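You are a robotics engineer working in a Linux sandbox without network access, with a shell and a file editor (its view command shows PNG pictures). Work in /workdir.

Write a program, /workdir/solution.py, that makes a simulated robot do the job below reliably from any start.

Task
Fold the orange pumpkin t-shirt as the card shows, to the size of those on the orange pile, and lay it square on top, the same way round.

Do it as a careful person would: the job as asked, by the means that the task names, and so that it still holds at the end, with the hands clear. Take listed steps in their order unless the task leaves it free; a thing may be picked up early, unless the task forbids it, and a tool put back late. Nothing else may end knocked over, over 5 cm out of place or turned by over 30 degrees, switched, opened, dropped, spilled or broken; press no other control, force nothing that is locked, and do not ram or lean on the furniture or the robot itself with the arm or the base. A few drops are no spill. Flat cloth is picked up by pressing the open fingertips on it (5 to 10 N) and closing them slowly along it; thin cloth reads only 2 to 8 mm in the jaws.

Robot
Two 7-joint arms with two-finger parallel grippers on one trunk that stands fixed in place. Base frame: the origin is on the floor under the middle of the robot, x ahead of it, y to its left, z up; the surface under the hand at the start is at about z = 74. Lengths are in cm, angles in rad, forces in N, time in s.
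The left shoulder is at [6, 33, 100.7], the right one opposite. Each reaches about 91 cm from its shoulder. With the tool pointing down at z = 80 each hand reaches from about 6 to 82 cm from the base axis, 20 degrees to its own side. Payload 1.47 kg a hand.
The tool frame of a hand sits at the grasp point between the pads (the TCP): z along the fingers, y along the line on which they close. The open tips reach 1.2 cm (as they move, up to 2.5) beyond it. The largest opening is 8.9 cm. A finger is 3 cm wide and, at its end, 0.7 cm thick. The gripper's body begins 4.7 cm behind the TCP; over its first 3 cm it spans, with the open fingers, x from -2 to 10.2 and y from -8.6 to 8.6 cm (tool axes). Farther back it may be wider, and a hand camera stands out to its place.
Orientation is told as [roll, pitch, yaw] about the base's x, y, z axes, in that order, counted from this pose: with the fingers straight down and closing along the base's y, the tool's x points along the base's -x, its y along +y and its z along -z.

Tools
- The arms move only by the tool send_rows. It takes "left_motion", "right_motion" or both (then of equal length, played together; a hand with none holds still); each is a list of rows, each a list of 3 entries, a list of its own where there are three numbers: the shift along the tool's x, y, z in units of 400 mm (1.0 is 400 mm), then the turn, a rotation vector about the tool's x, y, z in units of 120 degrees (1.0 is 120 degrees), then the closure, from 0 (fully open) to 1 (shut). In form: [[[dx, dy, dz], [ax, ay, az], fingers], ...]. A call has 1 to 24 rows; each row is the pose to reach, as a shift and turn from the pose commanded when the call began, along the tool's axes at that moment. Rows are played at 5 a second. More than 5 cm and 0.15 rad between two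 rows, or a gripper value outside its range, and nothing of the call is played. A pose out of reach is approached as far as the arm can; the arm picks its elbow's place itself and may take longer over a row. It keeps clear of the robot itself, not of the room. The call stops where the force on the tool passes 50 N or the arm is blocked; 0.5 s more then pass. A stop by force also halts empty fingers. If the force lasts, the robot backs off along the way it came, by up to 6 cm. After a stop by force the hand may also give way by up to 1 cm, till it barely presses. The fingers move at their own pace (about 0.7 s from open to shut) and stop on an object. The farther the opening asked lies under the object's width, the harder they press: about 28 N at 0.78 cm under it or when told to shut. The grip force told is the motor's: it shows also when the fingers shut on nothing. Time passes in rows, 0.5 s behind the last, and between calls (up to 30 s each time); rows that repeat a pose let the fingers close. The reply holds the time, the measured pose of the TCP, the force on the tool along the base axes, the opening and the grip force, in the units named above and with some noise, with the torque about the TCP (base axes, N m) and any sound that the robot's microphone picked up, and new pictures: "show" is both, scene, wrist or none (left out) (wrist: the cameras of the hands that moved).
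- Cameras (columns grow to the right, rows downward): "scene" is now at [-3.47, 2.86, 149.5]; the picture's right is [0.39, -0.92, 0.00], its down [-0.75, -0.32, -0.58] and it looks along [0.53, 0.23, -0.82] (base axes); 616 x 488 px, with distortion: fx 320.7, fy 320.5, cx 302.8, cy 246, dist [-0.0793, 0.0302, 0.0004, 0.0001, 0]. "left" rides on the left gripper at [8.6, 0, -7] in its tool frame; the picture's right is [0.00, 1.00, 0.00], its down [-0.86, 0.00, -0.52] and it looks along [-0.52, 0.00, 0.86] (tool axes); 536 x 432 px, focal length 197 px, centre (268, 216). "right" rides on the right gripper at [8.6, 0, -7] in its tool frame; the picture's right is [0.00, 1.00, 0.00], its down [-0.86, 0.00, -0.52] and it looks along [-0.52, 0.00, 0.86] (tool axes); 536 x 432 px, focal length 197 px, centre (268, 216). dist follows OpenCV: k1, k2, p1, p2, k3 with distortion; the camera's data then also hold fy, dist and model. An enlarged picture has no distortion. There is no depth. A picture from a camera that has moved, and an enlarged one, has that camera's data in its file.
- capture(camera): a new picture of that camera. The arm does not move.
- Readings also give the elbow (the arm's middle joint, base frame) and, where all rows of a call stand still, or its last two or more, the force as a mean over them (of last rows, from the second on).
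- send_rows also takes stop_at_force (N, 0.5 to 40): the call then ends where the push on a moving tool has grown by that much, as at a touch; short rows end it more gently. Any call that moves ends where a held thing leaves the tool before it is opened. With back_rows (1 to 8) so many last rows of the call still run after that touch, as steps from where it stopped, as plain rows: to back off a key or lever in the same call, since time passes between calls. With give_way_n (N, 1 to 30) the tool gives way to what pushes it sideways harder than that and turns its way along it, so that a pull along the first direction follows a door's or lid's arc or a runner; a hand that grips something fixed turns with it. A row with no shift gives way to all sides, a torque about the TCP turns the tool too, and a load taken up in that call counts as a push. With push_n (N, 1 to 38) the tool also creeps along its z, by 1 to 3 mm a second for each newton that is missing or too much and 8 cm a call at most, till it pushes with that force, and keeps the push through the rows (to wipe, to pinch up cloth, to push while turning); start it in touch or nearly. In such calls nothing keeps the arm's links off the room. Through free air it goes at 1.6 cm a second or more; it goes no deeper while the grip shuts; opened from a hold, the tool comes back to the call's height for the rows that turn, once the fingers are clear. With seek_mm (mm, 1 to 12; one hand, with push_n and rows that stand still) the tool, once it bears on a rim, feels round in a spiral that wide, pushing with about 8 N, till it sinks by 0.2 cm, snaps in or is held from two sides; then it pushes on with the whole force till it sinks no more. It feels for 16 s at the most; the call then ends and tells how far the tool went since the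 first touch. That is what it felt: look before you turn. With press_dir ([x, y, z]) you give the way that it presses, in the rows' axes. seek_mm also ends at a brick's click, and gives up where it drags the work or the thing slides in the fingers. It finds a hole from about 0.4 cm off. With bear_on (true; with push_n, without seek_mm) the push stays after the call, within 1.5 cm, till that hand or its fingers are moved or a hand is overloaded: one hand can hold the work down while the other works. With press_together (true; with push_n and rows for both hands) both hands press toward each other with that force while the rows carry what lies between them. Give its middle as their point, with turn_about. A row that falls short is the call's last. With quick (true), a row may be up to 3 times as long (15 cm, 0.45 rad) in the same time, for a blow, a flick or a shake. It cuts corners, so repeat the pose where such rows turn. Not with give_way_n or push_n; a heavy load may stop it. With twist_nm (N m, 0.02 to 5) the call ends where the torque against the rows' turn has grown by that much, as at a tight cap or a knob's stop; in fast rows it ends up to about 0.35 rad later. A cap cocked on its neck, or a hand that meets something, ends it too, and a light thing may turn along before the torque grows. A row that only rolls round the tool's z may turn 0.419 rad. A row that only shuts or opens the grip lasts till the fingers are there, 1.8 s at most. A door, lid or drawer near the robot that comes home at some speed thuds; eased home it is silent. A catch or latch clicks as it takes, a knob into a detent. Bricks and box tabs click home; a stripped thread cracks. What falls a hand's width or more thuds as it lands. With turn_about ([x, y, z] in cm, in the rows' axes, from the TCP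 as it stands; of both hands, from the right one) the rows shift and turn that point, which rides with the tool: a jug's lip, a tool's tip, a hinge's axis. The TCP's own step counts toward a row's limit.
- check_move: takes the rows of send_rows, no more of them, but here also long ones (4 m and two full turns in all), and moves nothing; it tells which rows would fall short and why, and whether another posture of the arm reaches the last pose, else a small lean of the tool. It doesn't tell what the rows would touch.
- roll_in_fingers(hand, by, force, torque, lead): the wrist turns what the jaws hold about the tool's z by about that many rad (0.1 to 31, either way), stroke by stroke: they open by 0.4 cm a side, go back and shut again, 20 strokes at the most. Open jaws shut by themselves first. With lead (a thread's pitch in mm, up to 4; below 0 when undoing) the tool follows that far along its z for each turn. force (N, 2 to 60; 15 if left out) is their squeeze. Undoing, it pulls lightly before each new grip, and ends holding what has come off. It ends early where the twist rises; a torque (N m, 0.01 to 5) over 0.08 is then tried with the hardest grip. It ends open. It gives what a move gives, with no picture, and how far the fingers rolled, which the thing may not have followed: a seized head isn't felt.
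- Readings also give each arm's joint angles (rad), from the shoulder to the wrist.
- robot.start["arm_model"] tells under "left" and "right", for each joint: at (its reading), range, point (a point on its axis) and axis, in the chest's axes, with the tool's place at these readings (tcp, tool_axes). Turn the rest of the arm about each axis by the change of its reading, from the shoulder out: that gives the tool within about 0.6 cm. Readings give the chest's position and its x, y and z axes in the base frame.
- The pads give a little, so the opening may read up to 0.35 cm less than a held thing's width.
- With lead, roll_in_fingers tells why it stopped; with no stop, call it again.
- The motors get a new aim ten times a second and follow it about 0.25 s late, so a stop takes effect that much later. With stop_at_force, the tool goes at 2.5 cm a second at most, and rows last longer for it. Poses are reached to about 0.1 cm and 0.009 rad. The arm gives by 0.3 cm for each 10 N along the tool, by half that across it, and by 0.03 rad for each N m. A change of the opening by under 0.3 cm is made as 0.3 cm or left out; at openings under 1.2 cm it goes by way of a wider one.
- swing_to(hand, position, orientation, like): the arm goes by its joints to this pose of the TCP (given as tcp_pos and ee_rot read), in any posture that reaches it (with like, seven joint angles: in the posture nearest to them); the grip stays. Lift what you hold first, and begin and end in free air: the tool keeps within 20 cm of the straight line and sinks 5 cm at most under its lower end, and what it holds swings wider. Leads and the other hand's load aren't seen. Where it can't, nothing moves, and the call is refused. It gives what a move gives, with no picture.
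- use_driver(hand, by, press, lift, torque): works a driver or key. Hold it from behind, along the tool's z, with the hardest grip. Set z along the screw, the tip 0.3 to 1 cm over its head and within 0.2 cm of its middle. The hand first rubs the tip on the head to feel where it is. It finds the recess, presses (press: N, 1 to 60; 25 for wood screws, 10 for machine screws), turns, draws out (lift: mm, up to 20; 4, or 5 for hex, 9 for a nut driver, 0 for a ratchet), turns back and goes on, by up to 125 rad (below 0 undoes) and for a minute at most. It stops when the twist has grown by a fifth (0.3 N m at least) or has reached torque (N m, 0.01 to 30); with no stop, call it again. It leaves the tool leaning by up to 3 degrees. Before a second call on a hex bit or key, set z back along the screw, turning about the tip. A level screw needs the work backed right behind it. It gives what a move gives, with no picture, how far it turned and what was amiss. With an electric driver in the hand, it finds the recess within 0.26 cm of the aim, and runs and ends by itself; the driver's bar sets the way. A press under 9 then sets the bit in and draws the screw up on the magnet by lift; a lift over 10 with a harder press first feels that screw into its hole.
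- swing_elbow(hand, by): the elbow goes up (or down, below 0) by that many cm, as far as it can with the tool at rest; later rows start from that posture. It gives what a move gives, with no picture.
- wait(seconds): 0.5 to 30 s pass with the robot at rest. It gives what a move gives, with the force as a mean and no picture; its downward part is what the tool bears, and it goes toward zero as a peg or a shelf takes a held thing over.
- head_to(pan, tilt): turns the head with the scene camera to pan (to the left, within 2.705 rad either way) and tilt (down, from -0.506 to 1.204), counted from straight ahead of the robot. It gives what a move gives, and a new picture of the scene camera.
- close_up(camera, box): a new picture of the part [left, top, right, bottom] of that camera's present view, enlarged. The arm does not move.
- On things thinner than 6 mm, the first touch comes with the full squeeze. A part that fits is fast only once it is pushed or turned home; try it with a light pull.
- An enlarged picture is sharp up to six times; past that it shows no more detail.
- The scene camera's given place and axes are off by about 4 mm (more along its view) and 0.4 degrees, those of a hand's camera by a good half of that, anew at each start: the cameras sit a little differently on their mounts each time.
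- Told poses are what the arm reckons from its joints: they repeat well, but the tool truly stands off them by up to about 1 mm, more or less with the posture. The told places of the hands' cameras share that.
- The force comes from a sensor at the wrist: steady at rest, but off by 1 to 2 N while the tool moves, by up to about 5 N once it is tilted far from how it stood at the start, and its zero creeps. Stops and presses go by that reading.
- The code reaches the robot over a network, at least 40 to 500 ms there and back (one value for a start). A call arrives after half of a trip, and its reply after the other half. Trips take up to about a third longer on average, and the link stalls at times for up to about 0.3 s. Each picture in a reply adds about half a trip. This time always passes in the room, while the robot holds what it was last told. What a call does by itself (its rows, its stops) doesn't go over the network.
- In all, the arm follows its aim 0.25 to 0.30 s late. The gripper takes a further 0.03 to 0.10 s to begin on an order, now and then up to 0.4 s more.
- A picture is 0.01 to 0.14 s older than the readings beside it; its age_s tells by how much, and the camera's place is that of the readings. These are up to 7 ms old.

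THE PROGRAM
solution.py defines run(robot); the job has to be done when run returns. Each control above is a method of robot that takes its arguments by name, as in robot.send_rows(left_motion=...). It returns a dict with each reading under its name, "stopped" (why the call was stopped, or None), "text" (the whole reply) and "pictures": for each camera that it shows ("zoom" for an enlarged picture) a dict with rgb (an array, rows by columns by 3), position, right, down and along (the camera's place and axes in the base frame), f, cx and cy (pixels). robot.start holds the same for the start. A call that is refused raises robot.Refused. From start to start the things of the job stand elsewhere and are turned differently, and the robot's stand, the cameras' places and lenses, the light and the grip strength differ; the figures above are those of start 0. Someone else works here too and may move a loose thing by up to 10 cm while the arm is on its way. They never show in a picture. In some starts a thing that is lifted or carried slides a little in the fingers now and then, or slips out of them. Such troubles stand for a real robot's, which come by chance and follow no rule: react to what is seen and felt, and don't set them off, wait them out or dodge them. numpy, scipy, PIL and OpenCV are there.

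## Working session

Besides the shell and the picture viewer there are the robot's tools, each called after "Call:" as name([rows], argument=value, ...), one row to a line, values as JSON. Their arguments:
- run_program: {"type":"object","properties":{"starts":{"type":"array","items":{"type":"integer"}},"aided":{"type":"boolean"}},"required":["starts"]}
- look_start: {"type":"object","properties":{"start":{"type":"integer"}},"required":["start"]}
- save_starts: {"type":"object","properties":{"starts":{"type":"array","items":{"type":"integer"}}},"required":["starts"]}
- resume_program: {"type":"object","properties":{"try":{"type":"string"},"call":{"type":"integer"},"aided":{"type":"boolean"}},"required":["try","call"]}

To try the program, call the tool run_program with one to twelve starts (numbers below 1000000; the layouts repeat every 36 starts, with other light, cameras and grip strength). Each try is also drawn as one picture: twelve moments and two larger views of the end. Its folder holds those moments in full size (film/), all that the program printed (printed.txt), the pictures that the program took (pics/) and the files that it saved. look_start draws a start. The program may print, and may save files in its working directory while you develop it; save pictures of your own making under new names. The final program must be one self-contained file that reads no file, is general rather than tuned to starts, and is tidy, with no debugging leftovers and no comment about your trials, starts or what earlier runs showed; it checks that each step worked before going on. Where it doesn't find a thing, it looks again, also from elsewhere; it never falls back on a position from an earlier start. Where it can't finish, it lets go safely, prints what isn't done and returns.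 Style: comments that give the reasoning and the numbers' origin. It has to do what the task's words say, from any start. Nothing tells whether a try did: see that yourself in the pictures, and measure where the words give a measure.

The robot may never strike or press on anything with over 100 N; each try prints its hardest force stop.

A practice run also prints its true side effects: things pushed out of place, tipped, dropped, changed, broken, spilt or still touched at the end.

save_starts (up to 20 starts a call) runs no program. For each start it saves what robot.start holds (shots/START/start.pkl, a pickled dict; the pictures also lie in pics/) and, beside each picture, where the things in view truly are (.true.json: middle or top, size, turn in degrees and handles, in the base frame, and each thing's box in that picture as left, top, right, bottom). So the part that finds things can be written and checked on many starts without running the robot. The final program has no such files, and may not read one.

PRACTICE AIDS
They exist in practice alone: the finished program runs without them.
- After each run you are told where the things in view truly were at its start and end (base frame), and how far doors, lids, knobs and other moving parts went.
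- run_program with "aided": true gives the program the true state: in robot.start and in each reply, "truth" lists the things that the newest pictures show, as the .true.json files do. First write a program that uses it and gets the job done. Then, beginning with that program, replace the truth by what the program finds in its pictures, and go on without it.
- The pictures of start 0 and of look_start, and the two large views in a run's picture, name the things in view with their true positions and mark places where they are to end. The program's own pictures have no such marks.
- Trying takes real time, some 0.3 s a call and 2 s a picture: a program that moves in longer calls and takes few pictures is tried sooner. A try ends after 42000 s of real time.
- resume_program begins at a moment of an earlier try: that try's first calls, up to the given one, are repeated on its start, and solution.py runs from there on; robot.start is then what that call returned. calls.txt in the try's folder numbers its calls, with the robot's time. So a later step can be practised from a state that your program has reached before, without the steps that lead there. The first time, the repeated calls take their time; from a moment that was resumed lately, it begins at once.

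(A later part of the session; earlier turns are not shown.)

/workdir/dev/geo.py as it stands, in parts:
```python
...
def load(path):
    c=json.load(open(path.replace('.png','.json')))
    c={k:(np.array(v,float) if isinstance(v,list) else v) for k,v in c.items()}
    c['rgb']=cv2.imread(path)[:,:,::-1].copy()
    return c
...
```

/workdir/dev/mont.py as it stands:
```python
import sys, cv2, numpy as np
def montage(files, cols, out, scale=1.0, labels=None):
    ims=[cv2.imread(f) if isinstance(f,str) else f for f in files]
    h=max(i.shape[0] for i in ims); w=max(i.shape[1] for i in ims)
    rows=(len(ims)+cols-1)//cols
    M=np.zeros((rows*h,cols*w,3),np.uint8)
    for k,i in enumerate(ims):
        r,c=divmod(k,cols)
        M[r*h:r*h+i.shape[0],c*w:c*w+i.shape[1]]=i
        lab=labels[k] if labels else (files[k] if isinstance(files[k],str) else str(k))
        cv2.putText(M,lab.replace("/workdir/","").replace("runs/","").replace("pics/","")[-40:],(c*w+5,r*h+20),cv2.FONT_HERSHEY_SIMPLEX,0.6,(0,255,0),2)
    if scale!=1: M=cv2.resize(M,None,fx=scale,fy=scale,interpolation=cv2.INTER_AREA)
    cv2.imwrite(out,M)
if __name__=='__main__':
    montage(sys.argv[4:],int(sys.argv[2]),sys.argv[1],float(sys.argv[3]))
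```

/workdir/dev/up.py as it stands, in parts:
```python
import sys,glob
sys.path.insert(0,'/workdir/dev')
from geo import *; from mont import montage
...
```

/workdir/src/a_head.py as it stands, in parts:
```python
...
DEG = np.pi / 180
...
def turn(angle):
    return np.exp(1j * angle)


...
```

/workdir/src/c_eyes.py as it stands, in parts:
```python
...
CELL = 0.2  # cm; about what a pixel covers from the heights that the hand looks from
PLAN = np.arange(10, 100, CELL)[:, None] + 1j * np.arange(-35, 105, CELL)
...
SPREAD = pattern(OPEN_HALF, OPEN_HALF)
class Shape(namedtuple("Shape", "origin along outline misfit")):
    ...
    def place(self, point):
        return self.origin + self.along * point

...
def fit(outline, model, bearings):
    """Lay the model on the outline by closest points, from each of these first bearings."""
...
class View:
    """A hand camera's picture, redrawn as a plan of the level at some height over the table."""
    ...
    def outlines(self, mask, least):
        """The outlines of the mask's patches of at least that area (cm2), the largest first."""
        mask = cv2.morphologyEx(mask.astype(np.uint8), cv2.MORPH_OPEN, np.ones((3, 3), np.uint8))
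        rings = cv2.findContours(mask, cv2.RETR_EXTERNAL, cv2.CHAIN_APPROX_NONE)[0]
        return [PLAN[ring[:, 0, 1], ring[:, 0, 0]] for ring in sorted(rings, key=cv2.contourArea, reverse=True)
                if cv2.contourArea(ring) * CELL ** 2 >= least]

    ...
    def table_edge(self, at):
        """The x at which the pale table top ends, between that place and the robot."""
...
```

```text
chest axes: [[1.0, 0.0, 0.0], [0.0, 1.0, 0.0], [0.0, 0.0, 1.0]]
head pan, tilt: [0.543, 0.969]
1798969708.6728888 6.733166456222534

start 13: the program ran to its end; ended at 10 s after 5 calls; force stops 0; side effects: none; picture: runs/026_start13/film.png
truly, at the start (base frame, cm): orange pumpkin t-shirt middle [56.3, 29.9, 74.2], its own corners (two of the hem, then the upper outer ends) [[35.0, 43.8, 74.2], [36.6, 13.8, 74.2], [67.6, 7.5, 74.3], [65.1, 53.4, 74.3]], the middle of its top edge [74.3, 30.9, 74.2], 100% lying open; fudge bar middle [49.5, -12.5, 75.1], turned -4.0 degrees; folded pumpkin t-shirt middle [51.7, 65.4, 77.0], turned -97.0 degrees; folded pumpkin t-shirt middle [50.9, 64.8, 75.0], turned -99.0 degrees; orange treat box left inner wall middle [50.0, -24.2, 74.1], turned to 0.0 degrees (shut 90.0, open 0.0); orange treat box left wall top middle [50.0, -26.9, 74.1], turned to 0.0 degrees (shut 90.0, open 0.0); orange treat box left outer wall middle [50.0, -29.7, 74.1], turned to -0.0 degrees (shut 90.0, open 0.0); orange treat box left front ear middle [42.4, -30.3, 74.1], turned to -0.0 degrees (shut 90.0, open 0.0)
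truly, at the end (base frame, cm): orange pumpkin t-shirt middle [56.3, 29.9, 74.2], its own corners (two of the hem, then the upper outer ends) [[35.0, 43.8, 74.2], [36.6, 13.8, 74.2], [67.6, 7.5, 74.3], [65.1, 53.4, 74.3]], the middle of its top edge [74.3, 30.9, 74.2], 100% lying open; orange treat box left front ear middle [42.4, -30.3, 74.1], turned to -0.0 degrees (shut 90.0, open 0.0); orange treat box left inner wall middle [50.0, -24.2, 74.1], turned to 0.0 degrees (shut 90.0, open 0.0); orange treat box left wall top middle [50.0, -26.9, 74.1], turned to 0.0 degrees (shut 90.0, open 0.0); orange treat box left outer wall middle [50.0, -29.7, 74.1], turned to -0.0 degrees (shut 90.0, open 0.0); fudge bar middle [49.5, -12.5, 75.1], turned -4.0 degrees; orange treat box front wall middle [42.3, -41.0, 74.1], turned to 0.0 degrees (shut 90.0, open 0.0); orange treat box middle [50.0, -41.0, 74.1], turned -90.0 degrees; orange treat box left back ear middle [57.6, -30.3, 74.1], turned to 0.0 degrees (shut 90.0, open 0.0); orange treat box back wall middle [57.7, -41.0, 74.1], turned to -0.0 degrees (shut 90.0, open 0.0); orange treat box right front ear middle [42.4, -51.8, 74.1], turned to -0.0 degrees (shut 90.0, open 0.0); orange treat box left lid wing middle [65.4, -31.6, 74.1], turned to 0.0 degrees (shut 90.0, open 0.0); orange treat box right outer wall middle [50.0, -52.3, 74.1], turned to -0.0 degrees (shut 90.0, open 0.0); orange treat box right wall top middle [50.0, -55.1, 74.1], turned to 0.0 degrees (shut 90.0, open 0.0); orange treat box lid middle [65.2, -41.0, 74.1], turned to -0.0 degrees (shut 90.0, open 0.0); orange treat box right back ear middle [57.6, -51.8, 74.1], turned to 0.0 degrees (shut 90.0, open 0.0)
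truly, parts that move: orange treat box left inner wall turns from 90 (shut) to 0 (open) degrees: 0 at the start, 0 to 0 on the way, 0 at the end; orange treat box left wall top turns from 90 (shut) to 0 (open) degrees: 0 at the start, 0 to 0 on the way, 0 at the end; orange treat box left outer wall turns from 90 (shut) to 0 (open) degrees: -0 at the start, -0 to -0 on the way, -0 at the end; orange treat box left front ear turns from 90 (shut) to 0 (open) degrees: -0 at the start, -0 to -0 on the way, -0 at the end; orange treat box front wall turns from 90 (shut) to 0 (open) degrees: 0 at the start, 0 to 0 on the way, 0 at the end; orange treat box left back ear turns from 90 (shut) to 0 (open) degrees: 0 at the start, 0 to 0 on the way, 0 at the end; orange treat box back wall turns from 90 (shut) to 0 (open) degrees: -0 at the start, -0 to -0 on the way, -0 at the end; orange treat box left lid wing turns from 90 (shut) to 0 (open) degrees: 0 at the start, 0 to 0 on the way, 0 at the end
{'left': Pose(at=(34.51754611332104+45.083737263049045j), z=np.float64(26.55000805998384), yaw=np.float64(3.134589653586543), lean=np.complex128(-0.0019789451578226995+0.003013928343888145j), gap=8.9), 'right': Pose(at=(45.8+6.44j), z=np.float64(24.47), yaw=np.float64(3.141592653589793), lean=np.complex128(0j), gap=8.9)}
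clock: 9.4
left_tcp_pos: [45.09, 29.97, 120.3]
left_ee_rot: [0.002, 0.208, -3.138]
left_force: [0.7, -0.2, 0.1]
left_mean force: [0.76, -0.27, 0.07]
left_moment: [0.04, 0.09, 0.01]
left_finger_gap: 8.9
left_grip_force: 0.0
left_joint angles: [0.117, -0.379, -0.021, 1.792, -0.028, 1.52, 0.098]
left_elbow: [0.1, 33.8, 129.91]
right_tcp_pos: [34.96, -24.02, 95.27]
right_ee_rot: [0.0, -0.002, -2.093]
right_force: [0.4, 0.2, 0.0]
right_mean force: [0.34, 0.13, 0.02]
right_moment: [-0.02, 0.06, 0.01]
right_finger_gap: 8.9
right_grip_force: 0.1
right_joint angles: [0.344, -0.571, -0.038, 2.599, -0.023, 1.114, -0.726]
right_elbow: [-4.69, -37.0, 128.22]
chest position: [-0.0, -0.01, 100.7]
chest axes: [[1.0, 0.0, 0.0], [0.0, 1.0, 0.0], [0.0, 0.0, 1.0]]
head pan, tilt: [0.476, 0.944]
1798969708.614563 6.750900745391846

start 17: the program ran to its end; ended at 10 s after 5 calls; force stops 0; side effects: none; picture: runs/026_start17/film.png
truly, at the start (base frame, cm): orange pumpkin t-shirt middle [47.2, 30.2, 74.2], its own corners (two of the hem, then the upper outer ends) [[26.1, 44.4, 74.2], [27.3, 14.4, 74.2], [58.2, 7.6, 74.3], [56.4, 53.6, 74.3]], the middle of its top edge [65.2, 30.9, 74.2], 100% lying open; folded pumpkin t-shirt middle [40.9, 64.5, 77.0], turned -85.0 degrees; folded pumpkin t-shirt middle [40.4, 63.9, 75.0], turned -88.0 degrees; fudge bar middle [39.5, -12.5, 75.1], turned -4.0 degrees; orange treat box left inner wall middle [40.0, -24.2, 74.1], turned to 0.0 degrees (shut 90.0, open 0.0); orange treat box left wall top middle [40.0, -26.9, 74.1], turned to 0.0 degrees (shut 90.0, open 0.0)
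truly, at the end (base frame, cm): orange pumpkin t-shirt middle [47.2, 30.2, 74.2], its own corners (two of the hem, then the upper outer ends) [[26.1, 44.4, 74.2], [27.3, 14.4, 74.2], [58.2, 7.6, 74.3], [56.4, 53.6, 74.3]], the middle of its top edge [65.2, 30.9, 74.2], 100% lying open; orange treat box left inner wall middle [40.0, -24.2, 74.1], turned to 0.0 degrees (shut 90.0, open 0.0); orange treat box left wall top middle [40.0, -26.9, 74.1], turned to 0.0 degrees (shut 90.0, open 0.0); orange treat box left front ear middle [32.4, -30.3, 74.1], turned to -0.0 degrees (shut 90.0, open 0.0); orange treat box left outer wall middle [40.0, -29.7, 74.1], turned to -0.0 degrees (shut 90.0, open 0.0); fudge bar middle [39.5, -12.5, 75.1], turned -4.0 degrees; orange treat box left back ear middle [47.6, -30.3, 74.1], turned to 0.0 degrees (shut 90.0, open 0.0); orange treat box front wall middle [32.3, -41.0, 74.1], turned to 0.0 degrees (shut 90.0, open 0.0); orange treat box middle [40.0, -41.0, 74.1], turned -90.0 degrees; orange treat box back wall middle [47.7, -41.0, 74.1], turned to -0.0 degrees (shut 90.0, open 0.0); orange treat box left lid wing middle [55.4, -31.6, 74.1], turned to 0.0 degrees (shut 90.0, open 0.0); orange treat box lid middle [55.2, -41.0, 74.1], turned to -0.0 degrees (shut 90.0, open 0.0); orange treat box right front ear middle [32.4, -51.8, 74.1], turned to -0.0 degrees (shut 90.0, open 0.0); orange treat box right outer wall middle [40.0, -52.3, 74.1], turned to -0.0 degrees (shut 90.0, open 0.0); orange treat box right back ear middle [47.6, -51.8, 74.1], turned to 0.0 degrees (shut 90.0, open 0.0); orange treat box tuck flap middle [62.4, -41.0, 74.1], turned to -0.0 degrees (shut 90.0, open 0.0)
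truly, parts that move: orange treat box left inner wall turns from 90 (shut) to 0 (open) degrees: 0 at the start, 0 to 0 on the way, 0 at the end; orange treat box left wall top turns from 90 (shut) to 0 (open) degrees: 0 at the start, 0 to 0 on the way, 0 at the end; orange treat box left outer wall turns from 90 (shut) to 0 (open) degrees: -0 at the start, -0 to -0 on the way, -0 at the end; orange treat box left front ear turns from 90 (shut) to 0 (open) degrees: -0 at the start, -0 to -0 on the way, -0 at the end; orange treat box left back ear turns from 90 (shut) to 0 (open) degrees: 0 at the start, 0 to 0 on the way, 0 at the end; orange treat box front wall turns from 90 (shut) to 0 (open) degrees: 0 at the start, 0 to 0 on the way, 0 at the end; orange treat box left lid wing turns from 90 (shut) to 0 (open) degrees: 0 at the start, 0 to 0 on the way, 0 at the end; orange treat box back wall turns from 90 (shut) to 0 (open) degrees: -0 at the start, -0 to -0 on the way, -0 at the end
{'left': Pose(at=(45.32751379476092+48.79j), z=np.float64(28.25689903793021), yaw=np.float64(3.141592653589793), lean=np.complex128(-0.0019999999999620703+2.4492935982482557e-19j), gap=8.89), 'right': Pose(at=(46.2+2.77j), z=np.float64(30.946896551724137), yaw=np.float64(3.141592653589793), lean=np.complex128(0j), gap=8.89)}
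clock: 9.3
left_tcp_pos: [45.04, 29.94, 120.4]
left_ee_rot: [0.0, 0.209, -3.14]
left_force: [0.0, 0.3, 0.3]
left_mean force: [0.02, 0.25, 0.08]
left_moment: [-0.05, 0.02, -0.01]
left_finger_gap: 8.89
left_grip_force: 0.1
left_joint angles: [-0.445, -0.417, 0.372, 1.785, 0.166, 1.536, -0.072]
left_elbow: [0.08, 28.11, 129.5]
right_tcp_pos: [34.98, -23.99, 95.23]
right_ee_rot: [-0.002, 0.002, -2.091]
right_force: [-0.1, 0.0, -0.2]
right_mean force: [-0.15, 0.04, -0.15]
right_moment: [0.01, -0.01, -0.01]
right_finger_gap: 8.89
right_grip_force: 0.0
right_joint angles: [0.239, -0.571, 0.054, 2.602, 0.035, 1.11, -0.782]
right_elbow: [-5.2, -35.39, 128.2]
chest position: [0.01, -0.0, 100.68]
chest axes: [[1.0, 0.0, 0.0], [0.0, 1.0, 0.0], [0.0, 0.0, 1.0]]
head pan, tilt: [0.571, 1.033]
1798969707.8896363 6.348853588104248

start 19: the program ran to its end; ended at 9 s after 5 calls; force stops 0; side effects: none; picture: runs/026_start19/film.png
truly, at the start (base frame, cm): orange pumpkin t-shirt middle [58.0, 26.2, 74.2], its own corners (two of the hem, then the upper outer ends) [[36.8, 40.3, 74.2], [38.2, 10.2, 74.2], [69.1, 3.7, 74.3], [67.0, 49.7, 74.3]], the middle of its top edge [76.0, 27.1, 74.2], 100% lying open; fudge bar middle [49.5, -12.5, 75.1], turned -4.0 degrees; folded pumpkin t-shirt middle [64.1, 68.0, 77.0], turned -87.0 degrees; folded pumpkin t-shirt middle [63.6, 67.3, 75.0], turned -90.0 degrees
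truly, at the end (base frame, cm): orange pumpkin t-shirt middle [58.0, 26.2, 74.2], its own corners (two of the hem, then the upper outer ends) [[36.8, 40.3, 74.2], [38.2, 10.2, 74.2], [69.1, 3.7, 74.3], [67.0, 49.7, 74.3]], the middle of its top edge [76.0, 27.1, 74.2], 100% lying open; orange treat box left front ear middle [42.4, -30.2, 74.1], turned to -0.0 degrees (shut 90.0, open 0.0); orange treat box left inner wall middle [50.0, -24.2, 74.1], turned to 0.0 degrees (shut 90.0, open 0.0); orange treat box left wall top middle [50.0, -26.9, 74.1], turned to 0.0 degrees (shut 90.0, open 0.0); orange treat box left outer wall middle [50.0, -29.7, 74.1], turned to -0.0 degrees (shut 90.0, open 0.0); fudge bar middle [49.5, -12.5, 75.1], turned -4.0 degrees; orange treat box front wall middle [42.3, -41.0, 74.1], turned to 0.0 degrees (shut 90.0, open 0.0); orange treat box middle [50.0, -41.0, 74.1], turned -90.0 degrees; orange treat box left back ear middle [57.6, -30.2, 74.1], turned to 0.0 degrees (shut 90.0, open 0.0); orange treat box back wall middle [57.7, -41.0, 74.1], turned to -0.0 degrees (shut 90.0, open 0.0); orange treat box right front ear middle [42.4, -51.8, 74.1], turned to -0.0 degrees (shut 90.0, open 0.0); orange treat box left lid wing middle [65.4, -31.5, 74.1], turned to 0.0 degrees (shut 90.0, open 0.0); orange treat box right outer wall middle [50.0, -52.3, 74.1], turned to -0.0 degrees (shut 90.0, open 0.0); orange treat box right wall top middle [50.0, -55.1, 74.1], turned to 0.0 degrees (shut 90.0, open 0.0); orange treat box lid middle [65.2, -41.0, 74.1], turned to -0.0 degrees (shut 90.0, open 0.0); orange treat box right back ear middle [57.6, -51.8, 74.1], turned to 0.0 degrees (shut 90.0, open 0.0)
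truly, parts that move: orange treat box left front ear turns from 90 (shut) to 0 (open) degrees: -0 at the start, -0 to -0 on the way, -0 at the end; orange treat box left inner wall turns from 90 (shut) to 0 (open) degrees: 0 at the start, 0 to 0 on the way, 0 at the end; orange treat box left wall top turns from 90 (shut) to 0 (open) degrees: 0 at the start, 0 to 0 on the way, 0 at the end; orange treat box left outer wall turns from 90 (shut) to 0 (open) degrees: -0 at the start, -0 to -0 on the way, -0 at the end; orange treat box front wall turns from 90 (shut) to 0 (open) degrees: 0 at the start, 0 to 0 on the way, 0 at the end; orange treat box left back ear turns from 90 (shut) to 0 (open) degrees: 0 at the start, 0 to 0 on the way, 0 at the end; orange treat box back wall turns from 90 (shut) to 0 (open) degrees: -0 at the start, -0 to -0 on the way, -0 at the end; orange treat box left lid wing turns from 90 (shut) to 0 (open) degrees: 0 at the start, 0 to 0 on the way, 0 at the end
{'left': Pose(at=(42.99+47.45j), z=np.float64(31.64068965517241), yaw=np.float64(3.1395926535897933), lean=np.complex128(0j), gap=8.87), 'right': Pose(at=(38.84+5.18j), z=np.float64(32.930689655172415), yaw=np.float64(3.1395926535897933), lean=np.complex128(0j), gap=8.87)}
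clock: 9.0
left_tcp_pos: [45.08, 30.06, 120.38]
left_ee_rot: [0.0, 0.213, -3.14]
left_force: [0.2, 0.0, 0.0]
left_mean force: [0.19, 0.0, -0.01]
left_moment: [0.0, 0.04, 0.0]
left_finger_gap: 8.87
left_grip_force: 0.1
left_joint angles: [-0.524, -0.435, 0.421, 1.791, 0.197, 1.538, -0.103]
left_elbow: [0.19, 27.21, 129.3]
right_tcp_pos: [35.01, -24.02, 95.23]
right_ee_rot: [-0.002, -0.003, -2.091]
right_force: [0.2, -0.1, -0.2]
right_mean force: [0.21, -0.09, -0.08]
right_moment: [0.02, 0.03, 0.0]
right_finger_gap: 8.87
right_grip_force: 0.0
right_joint angles: [0.328, -0.565, -0.024, 2.599, -0.016, 1.112, -0.735]
right_elbow: [-4.59, -36.81, 128.3]
chest position: [0.02, -0.0, 100.69]
chest axes: [[1.0, 0.0, 0.0], [0.0, 1.0, 0.0], [0.0, 0.0, 1.0]]
head pan, tilt: [0.393, 0.944]
1798969688.989388 6.752001762390137
```

```bash
cd /workdir
cat > dev/off.py <<'EOF'
import sys,glob,json
sys.path.insert(0,'/workdir/dev')
from geo import load
from mont import montage
for f in sorted(glob.glob('/workdir/src/*.py')): exec(open(f).read())
def truth(f):
    return json.load(open(f.replace('.png','.true.json')))['things']
def plan_img(v,mask=None):
    im=np.clip(v.rgb,0,255).astype(np.uint8)[:,:,::-1].copy()
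    if mask is not None:
        cv2.drawContours(im,cv2.findContours(mask.astype(np.uint8),cv2.RETR_LIST,cv2.CHAIN_APPROX_NONE)[0],-1,(255,0,0),1)
    return im
def dots(im,pts,col):
    for p in np.atleast_1d(pts):
        q=(p-PLAN[0,0])/CELL; cv2.circle(im,(int(round(q.imag)),int(round(q.real))),1,col,-1)
EOF
python3 - <<'EOF'
exec(open('/workdir/dev/off.py').read())
import time
ims=[];fs=[]
for d in sorted(glob.glob('runs/026*')):
    f=sorted(glob.glob(d+'/pics/*left.png'))[-1]
    t=time.time()
    v=View(load(f))
    e=v.table_edge(52+30j)
    S=[fit(o,SPREAD,turn(np.arange(8)*45*DEG)) for o in v.outlines(v.orange&(PLAN.real>e),700)]
    s=min(S,key=lambda s:s.misfit)
    T=[t for t in truth(f) if t['name'].startswith('orange pump')][0]
    c=[complex(*p[:2]) for p in T['own_corners']]
    print(d,round(e,1),[round(x.misfit,2) for x in S],np.round(s.origin-(c[0]+c[1])/2,2),np.round(s.place(38.4)-complex(*T['neck'][:2]),2),round(np.angle(s.along*1j/(c[0]-c[1]))/DEG,1),round(time.time()-t,2))
    ims.append(plan_img(v,v.orange)[::-1,::-1].copy());fs.append(f)
montage(ims,3,'/tmp/a.png',0.9,fs)
EOF
```

```text
Traceback (most recent call last):
  File "<stdin>", line 11, in <module>
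  File "<string>", line 7, in truth
FileNotFoundError: [Errno 2] No such file or directory: 'runs/026_start1/pics/006_left.true.json'
```

View /tmp/a.png

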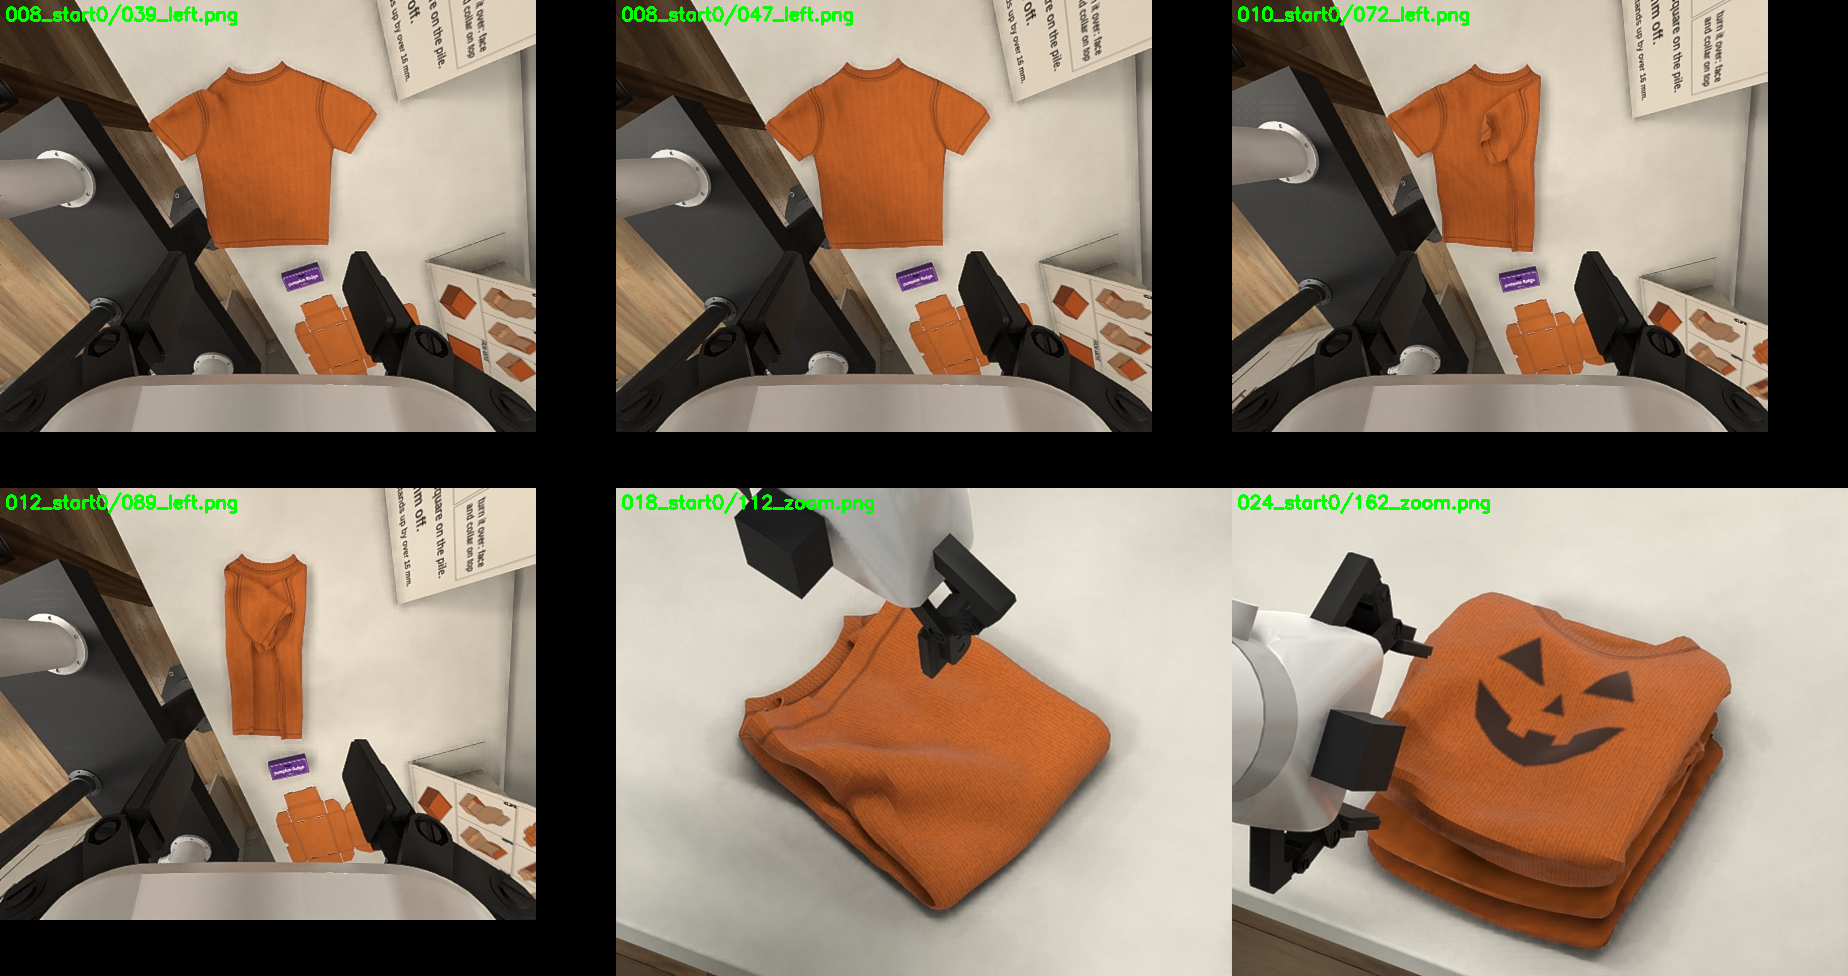

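```bash
cd /workdir
cat >> dev/off.py <<'EOF'
def truth(d):
    s=d.split('start')[1].split('/')[0]
    return sum([json.load(open(f'/workdir/shots/{s}/pics/000_{c}.true.json'))['things'] for c in ('scene','left','right')],[])
EOF
python3 - <<'EOF'
exec(open('/workdir/dev/off.py').read())
import time
ims=[];fs=[]
for d in sorted(glob.glob('runs/026*')):
    f=sorted(glob.glob(d+'/pics/*left.png'))[-1]
    t=time.time()
    v=View(load(f))
    e=v.table_edge(52+30j)
    S=[fit(o,SPREAD,turn(np.arange(8)*45*DEG)) for o in v.outlines(v.orange&(PLAN.real>e),700)]
    s=min(S,key=lambda s:s.misfit)
    T=[t for t in truth(f) if t['name'].startswith('orange pump')][0]
    c=[complex(*p[:2]) for p in T['own_corners']]
    print(d,round(e,1),[round(float(x.misfit),2) for x in S],np.round(s.origin-(c[0]+c[1])/2,2),np.round(s.place(38.4)-complex(*T['neck'][:2]),2),round(np.angle(s.along*1j/(c[0]-c[1]))/DEG,1),round(time.time()-t,2))
    ims.append(plan_img(v,v.orange)[::-1,::-1].copy());fs.append(f)
montage(ims,3,'/tmp/a.png',0.8,fs)
EOF
```

```text
runs/026_start1 34.4 [0.25] (0.01+0.36j) (-0.11+0.43j) 0.1 0.09
runs/026_start10 24.8 [0.21] (0.58+0.16j) (0.42+0.01j) -0.1 0.09
runs/026_start13 34.2 [0.27] (-0.01+0.5j) (-0.15+0.25j) -0.3 0.08
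runs/026_start17 24.6 [0.37] (-0.11+0.5j) (-0.23+0.36j) -0.3 0.08
runs/026_start19 34.6 [0.37] (0.2+0.35j) (0.07+0.08j) -0.3 0.08
runs/026_start2 29.8 [0.25] (0.21-0.24j) (0.07-0.39j) -0.1 0.07
runs/026_start3 29.6 [0.2] (0.33+0.38j) (0.15+0.39j) -0.0 0.08
runs/026_start4 34.6 [0.29] (0.41+0.23j) (0.33+0.08j) -0.1 0.08
runs/026_start5 29.6 [0.34] (-0.12-0.41j) (-0.25-0.43j) 0.2 0.09
runs/026_start6 34.2 [0.29] (0.05-0.12j) (-0.04-0.12j) -0.0 0.09
runs/026_start7 29.8 [0.25] (0.18-0.22j) (0.12-0.41j) -0.2 0.08
runs/026_start8 24.4 [0.25] (0.11+0.28j) (-0.05+0.05j) -0.3 0.08
```

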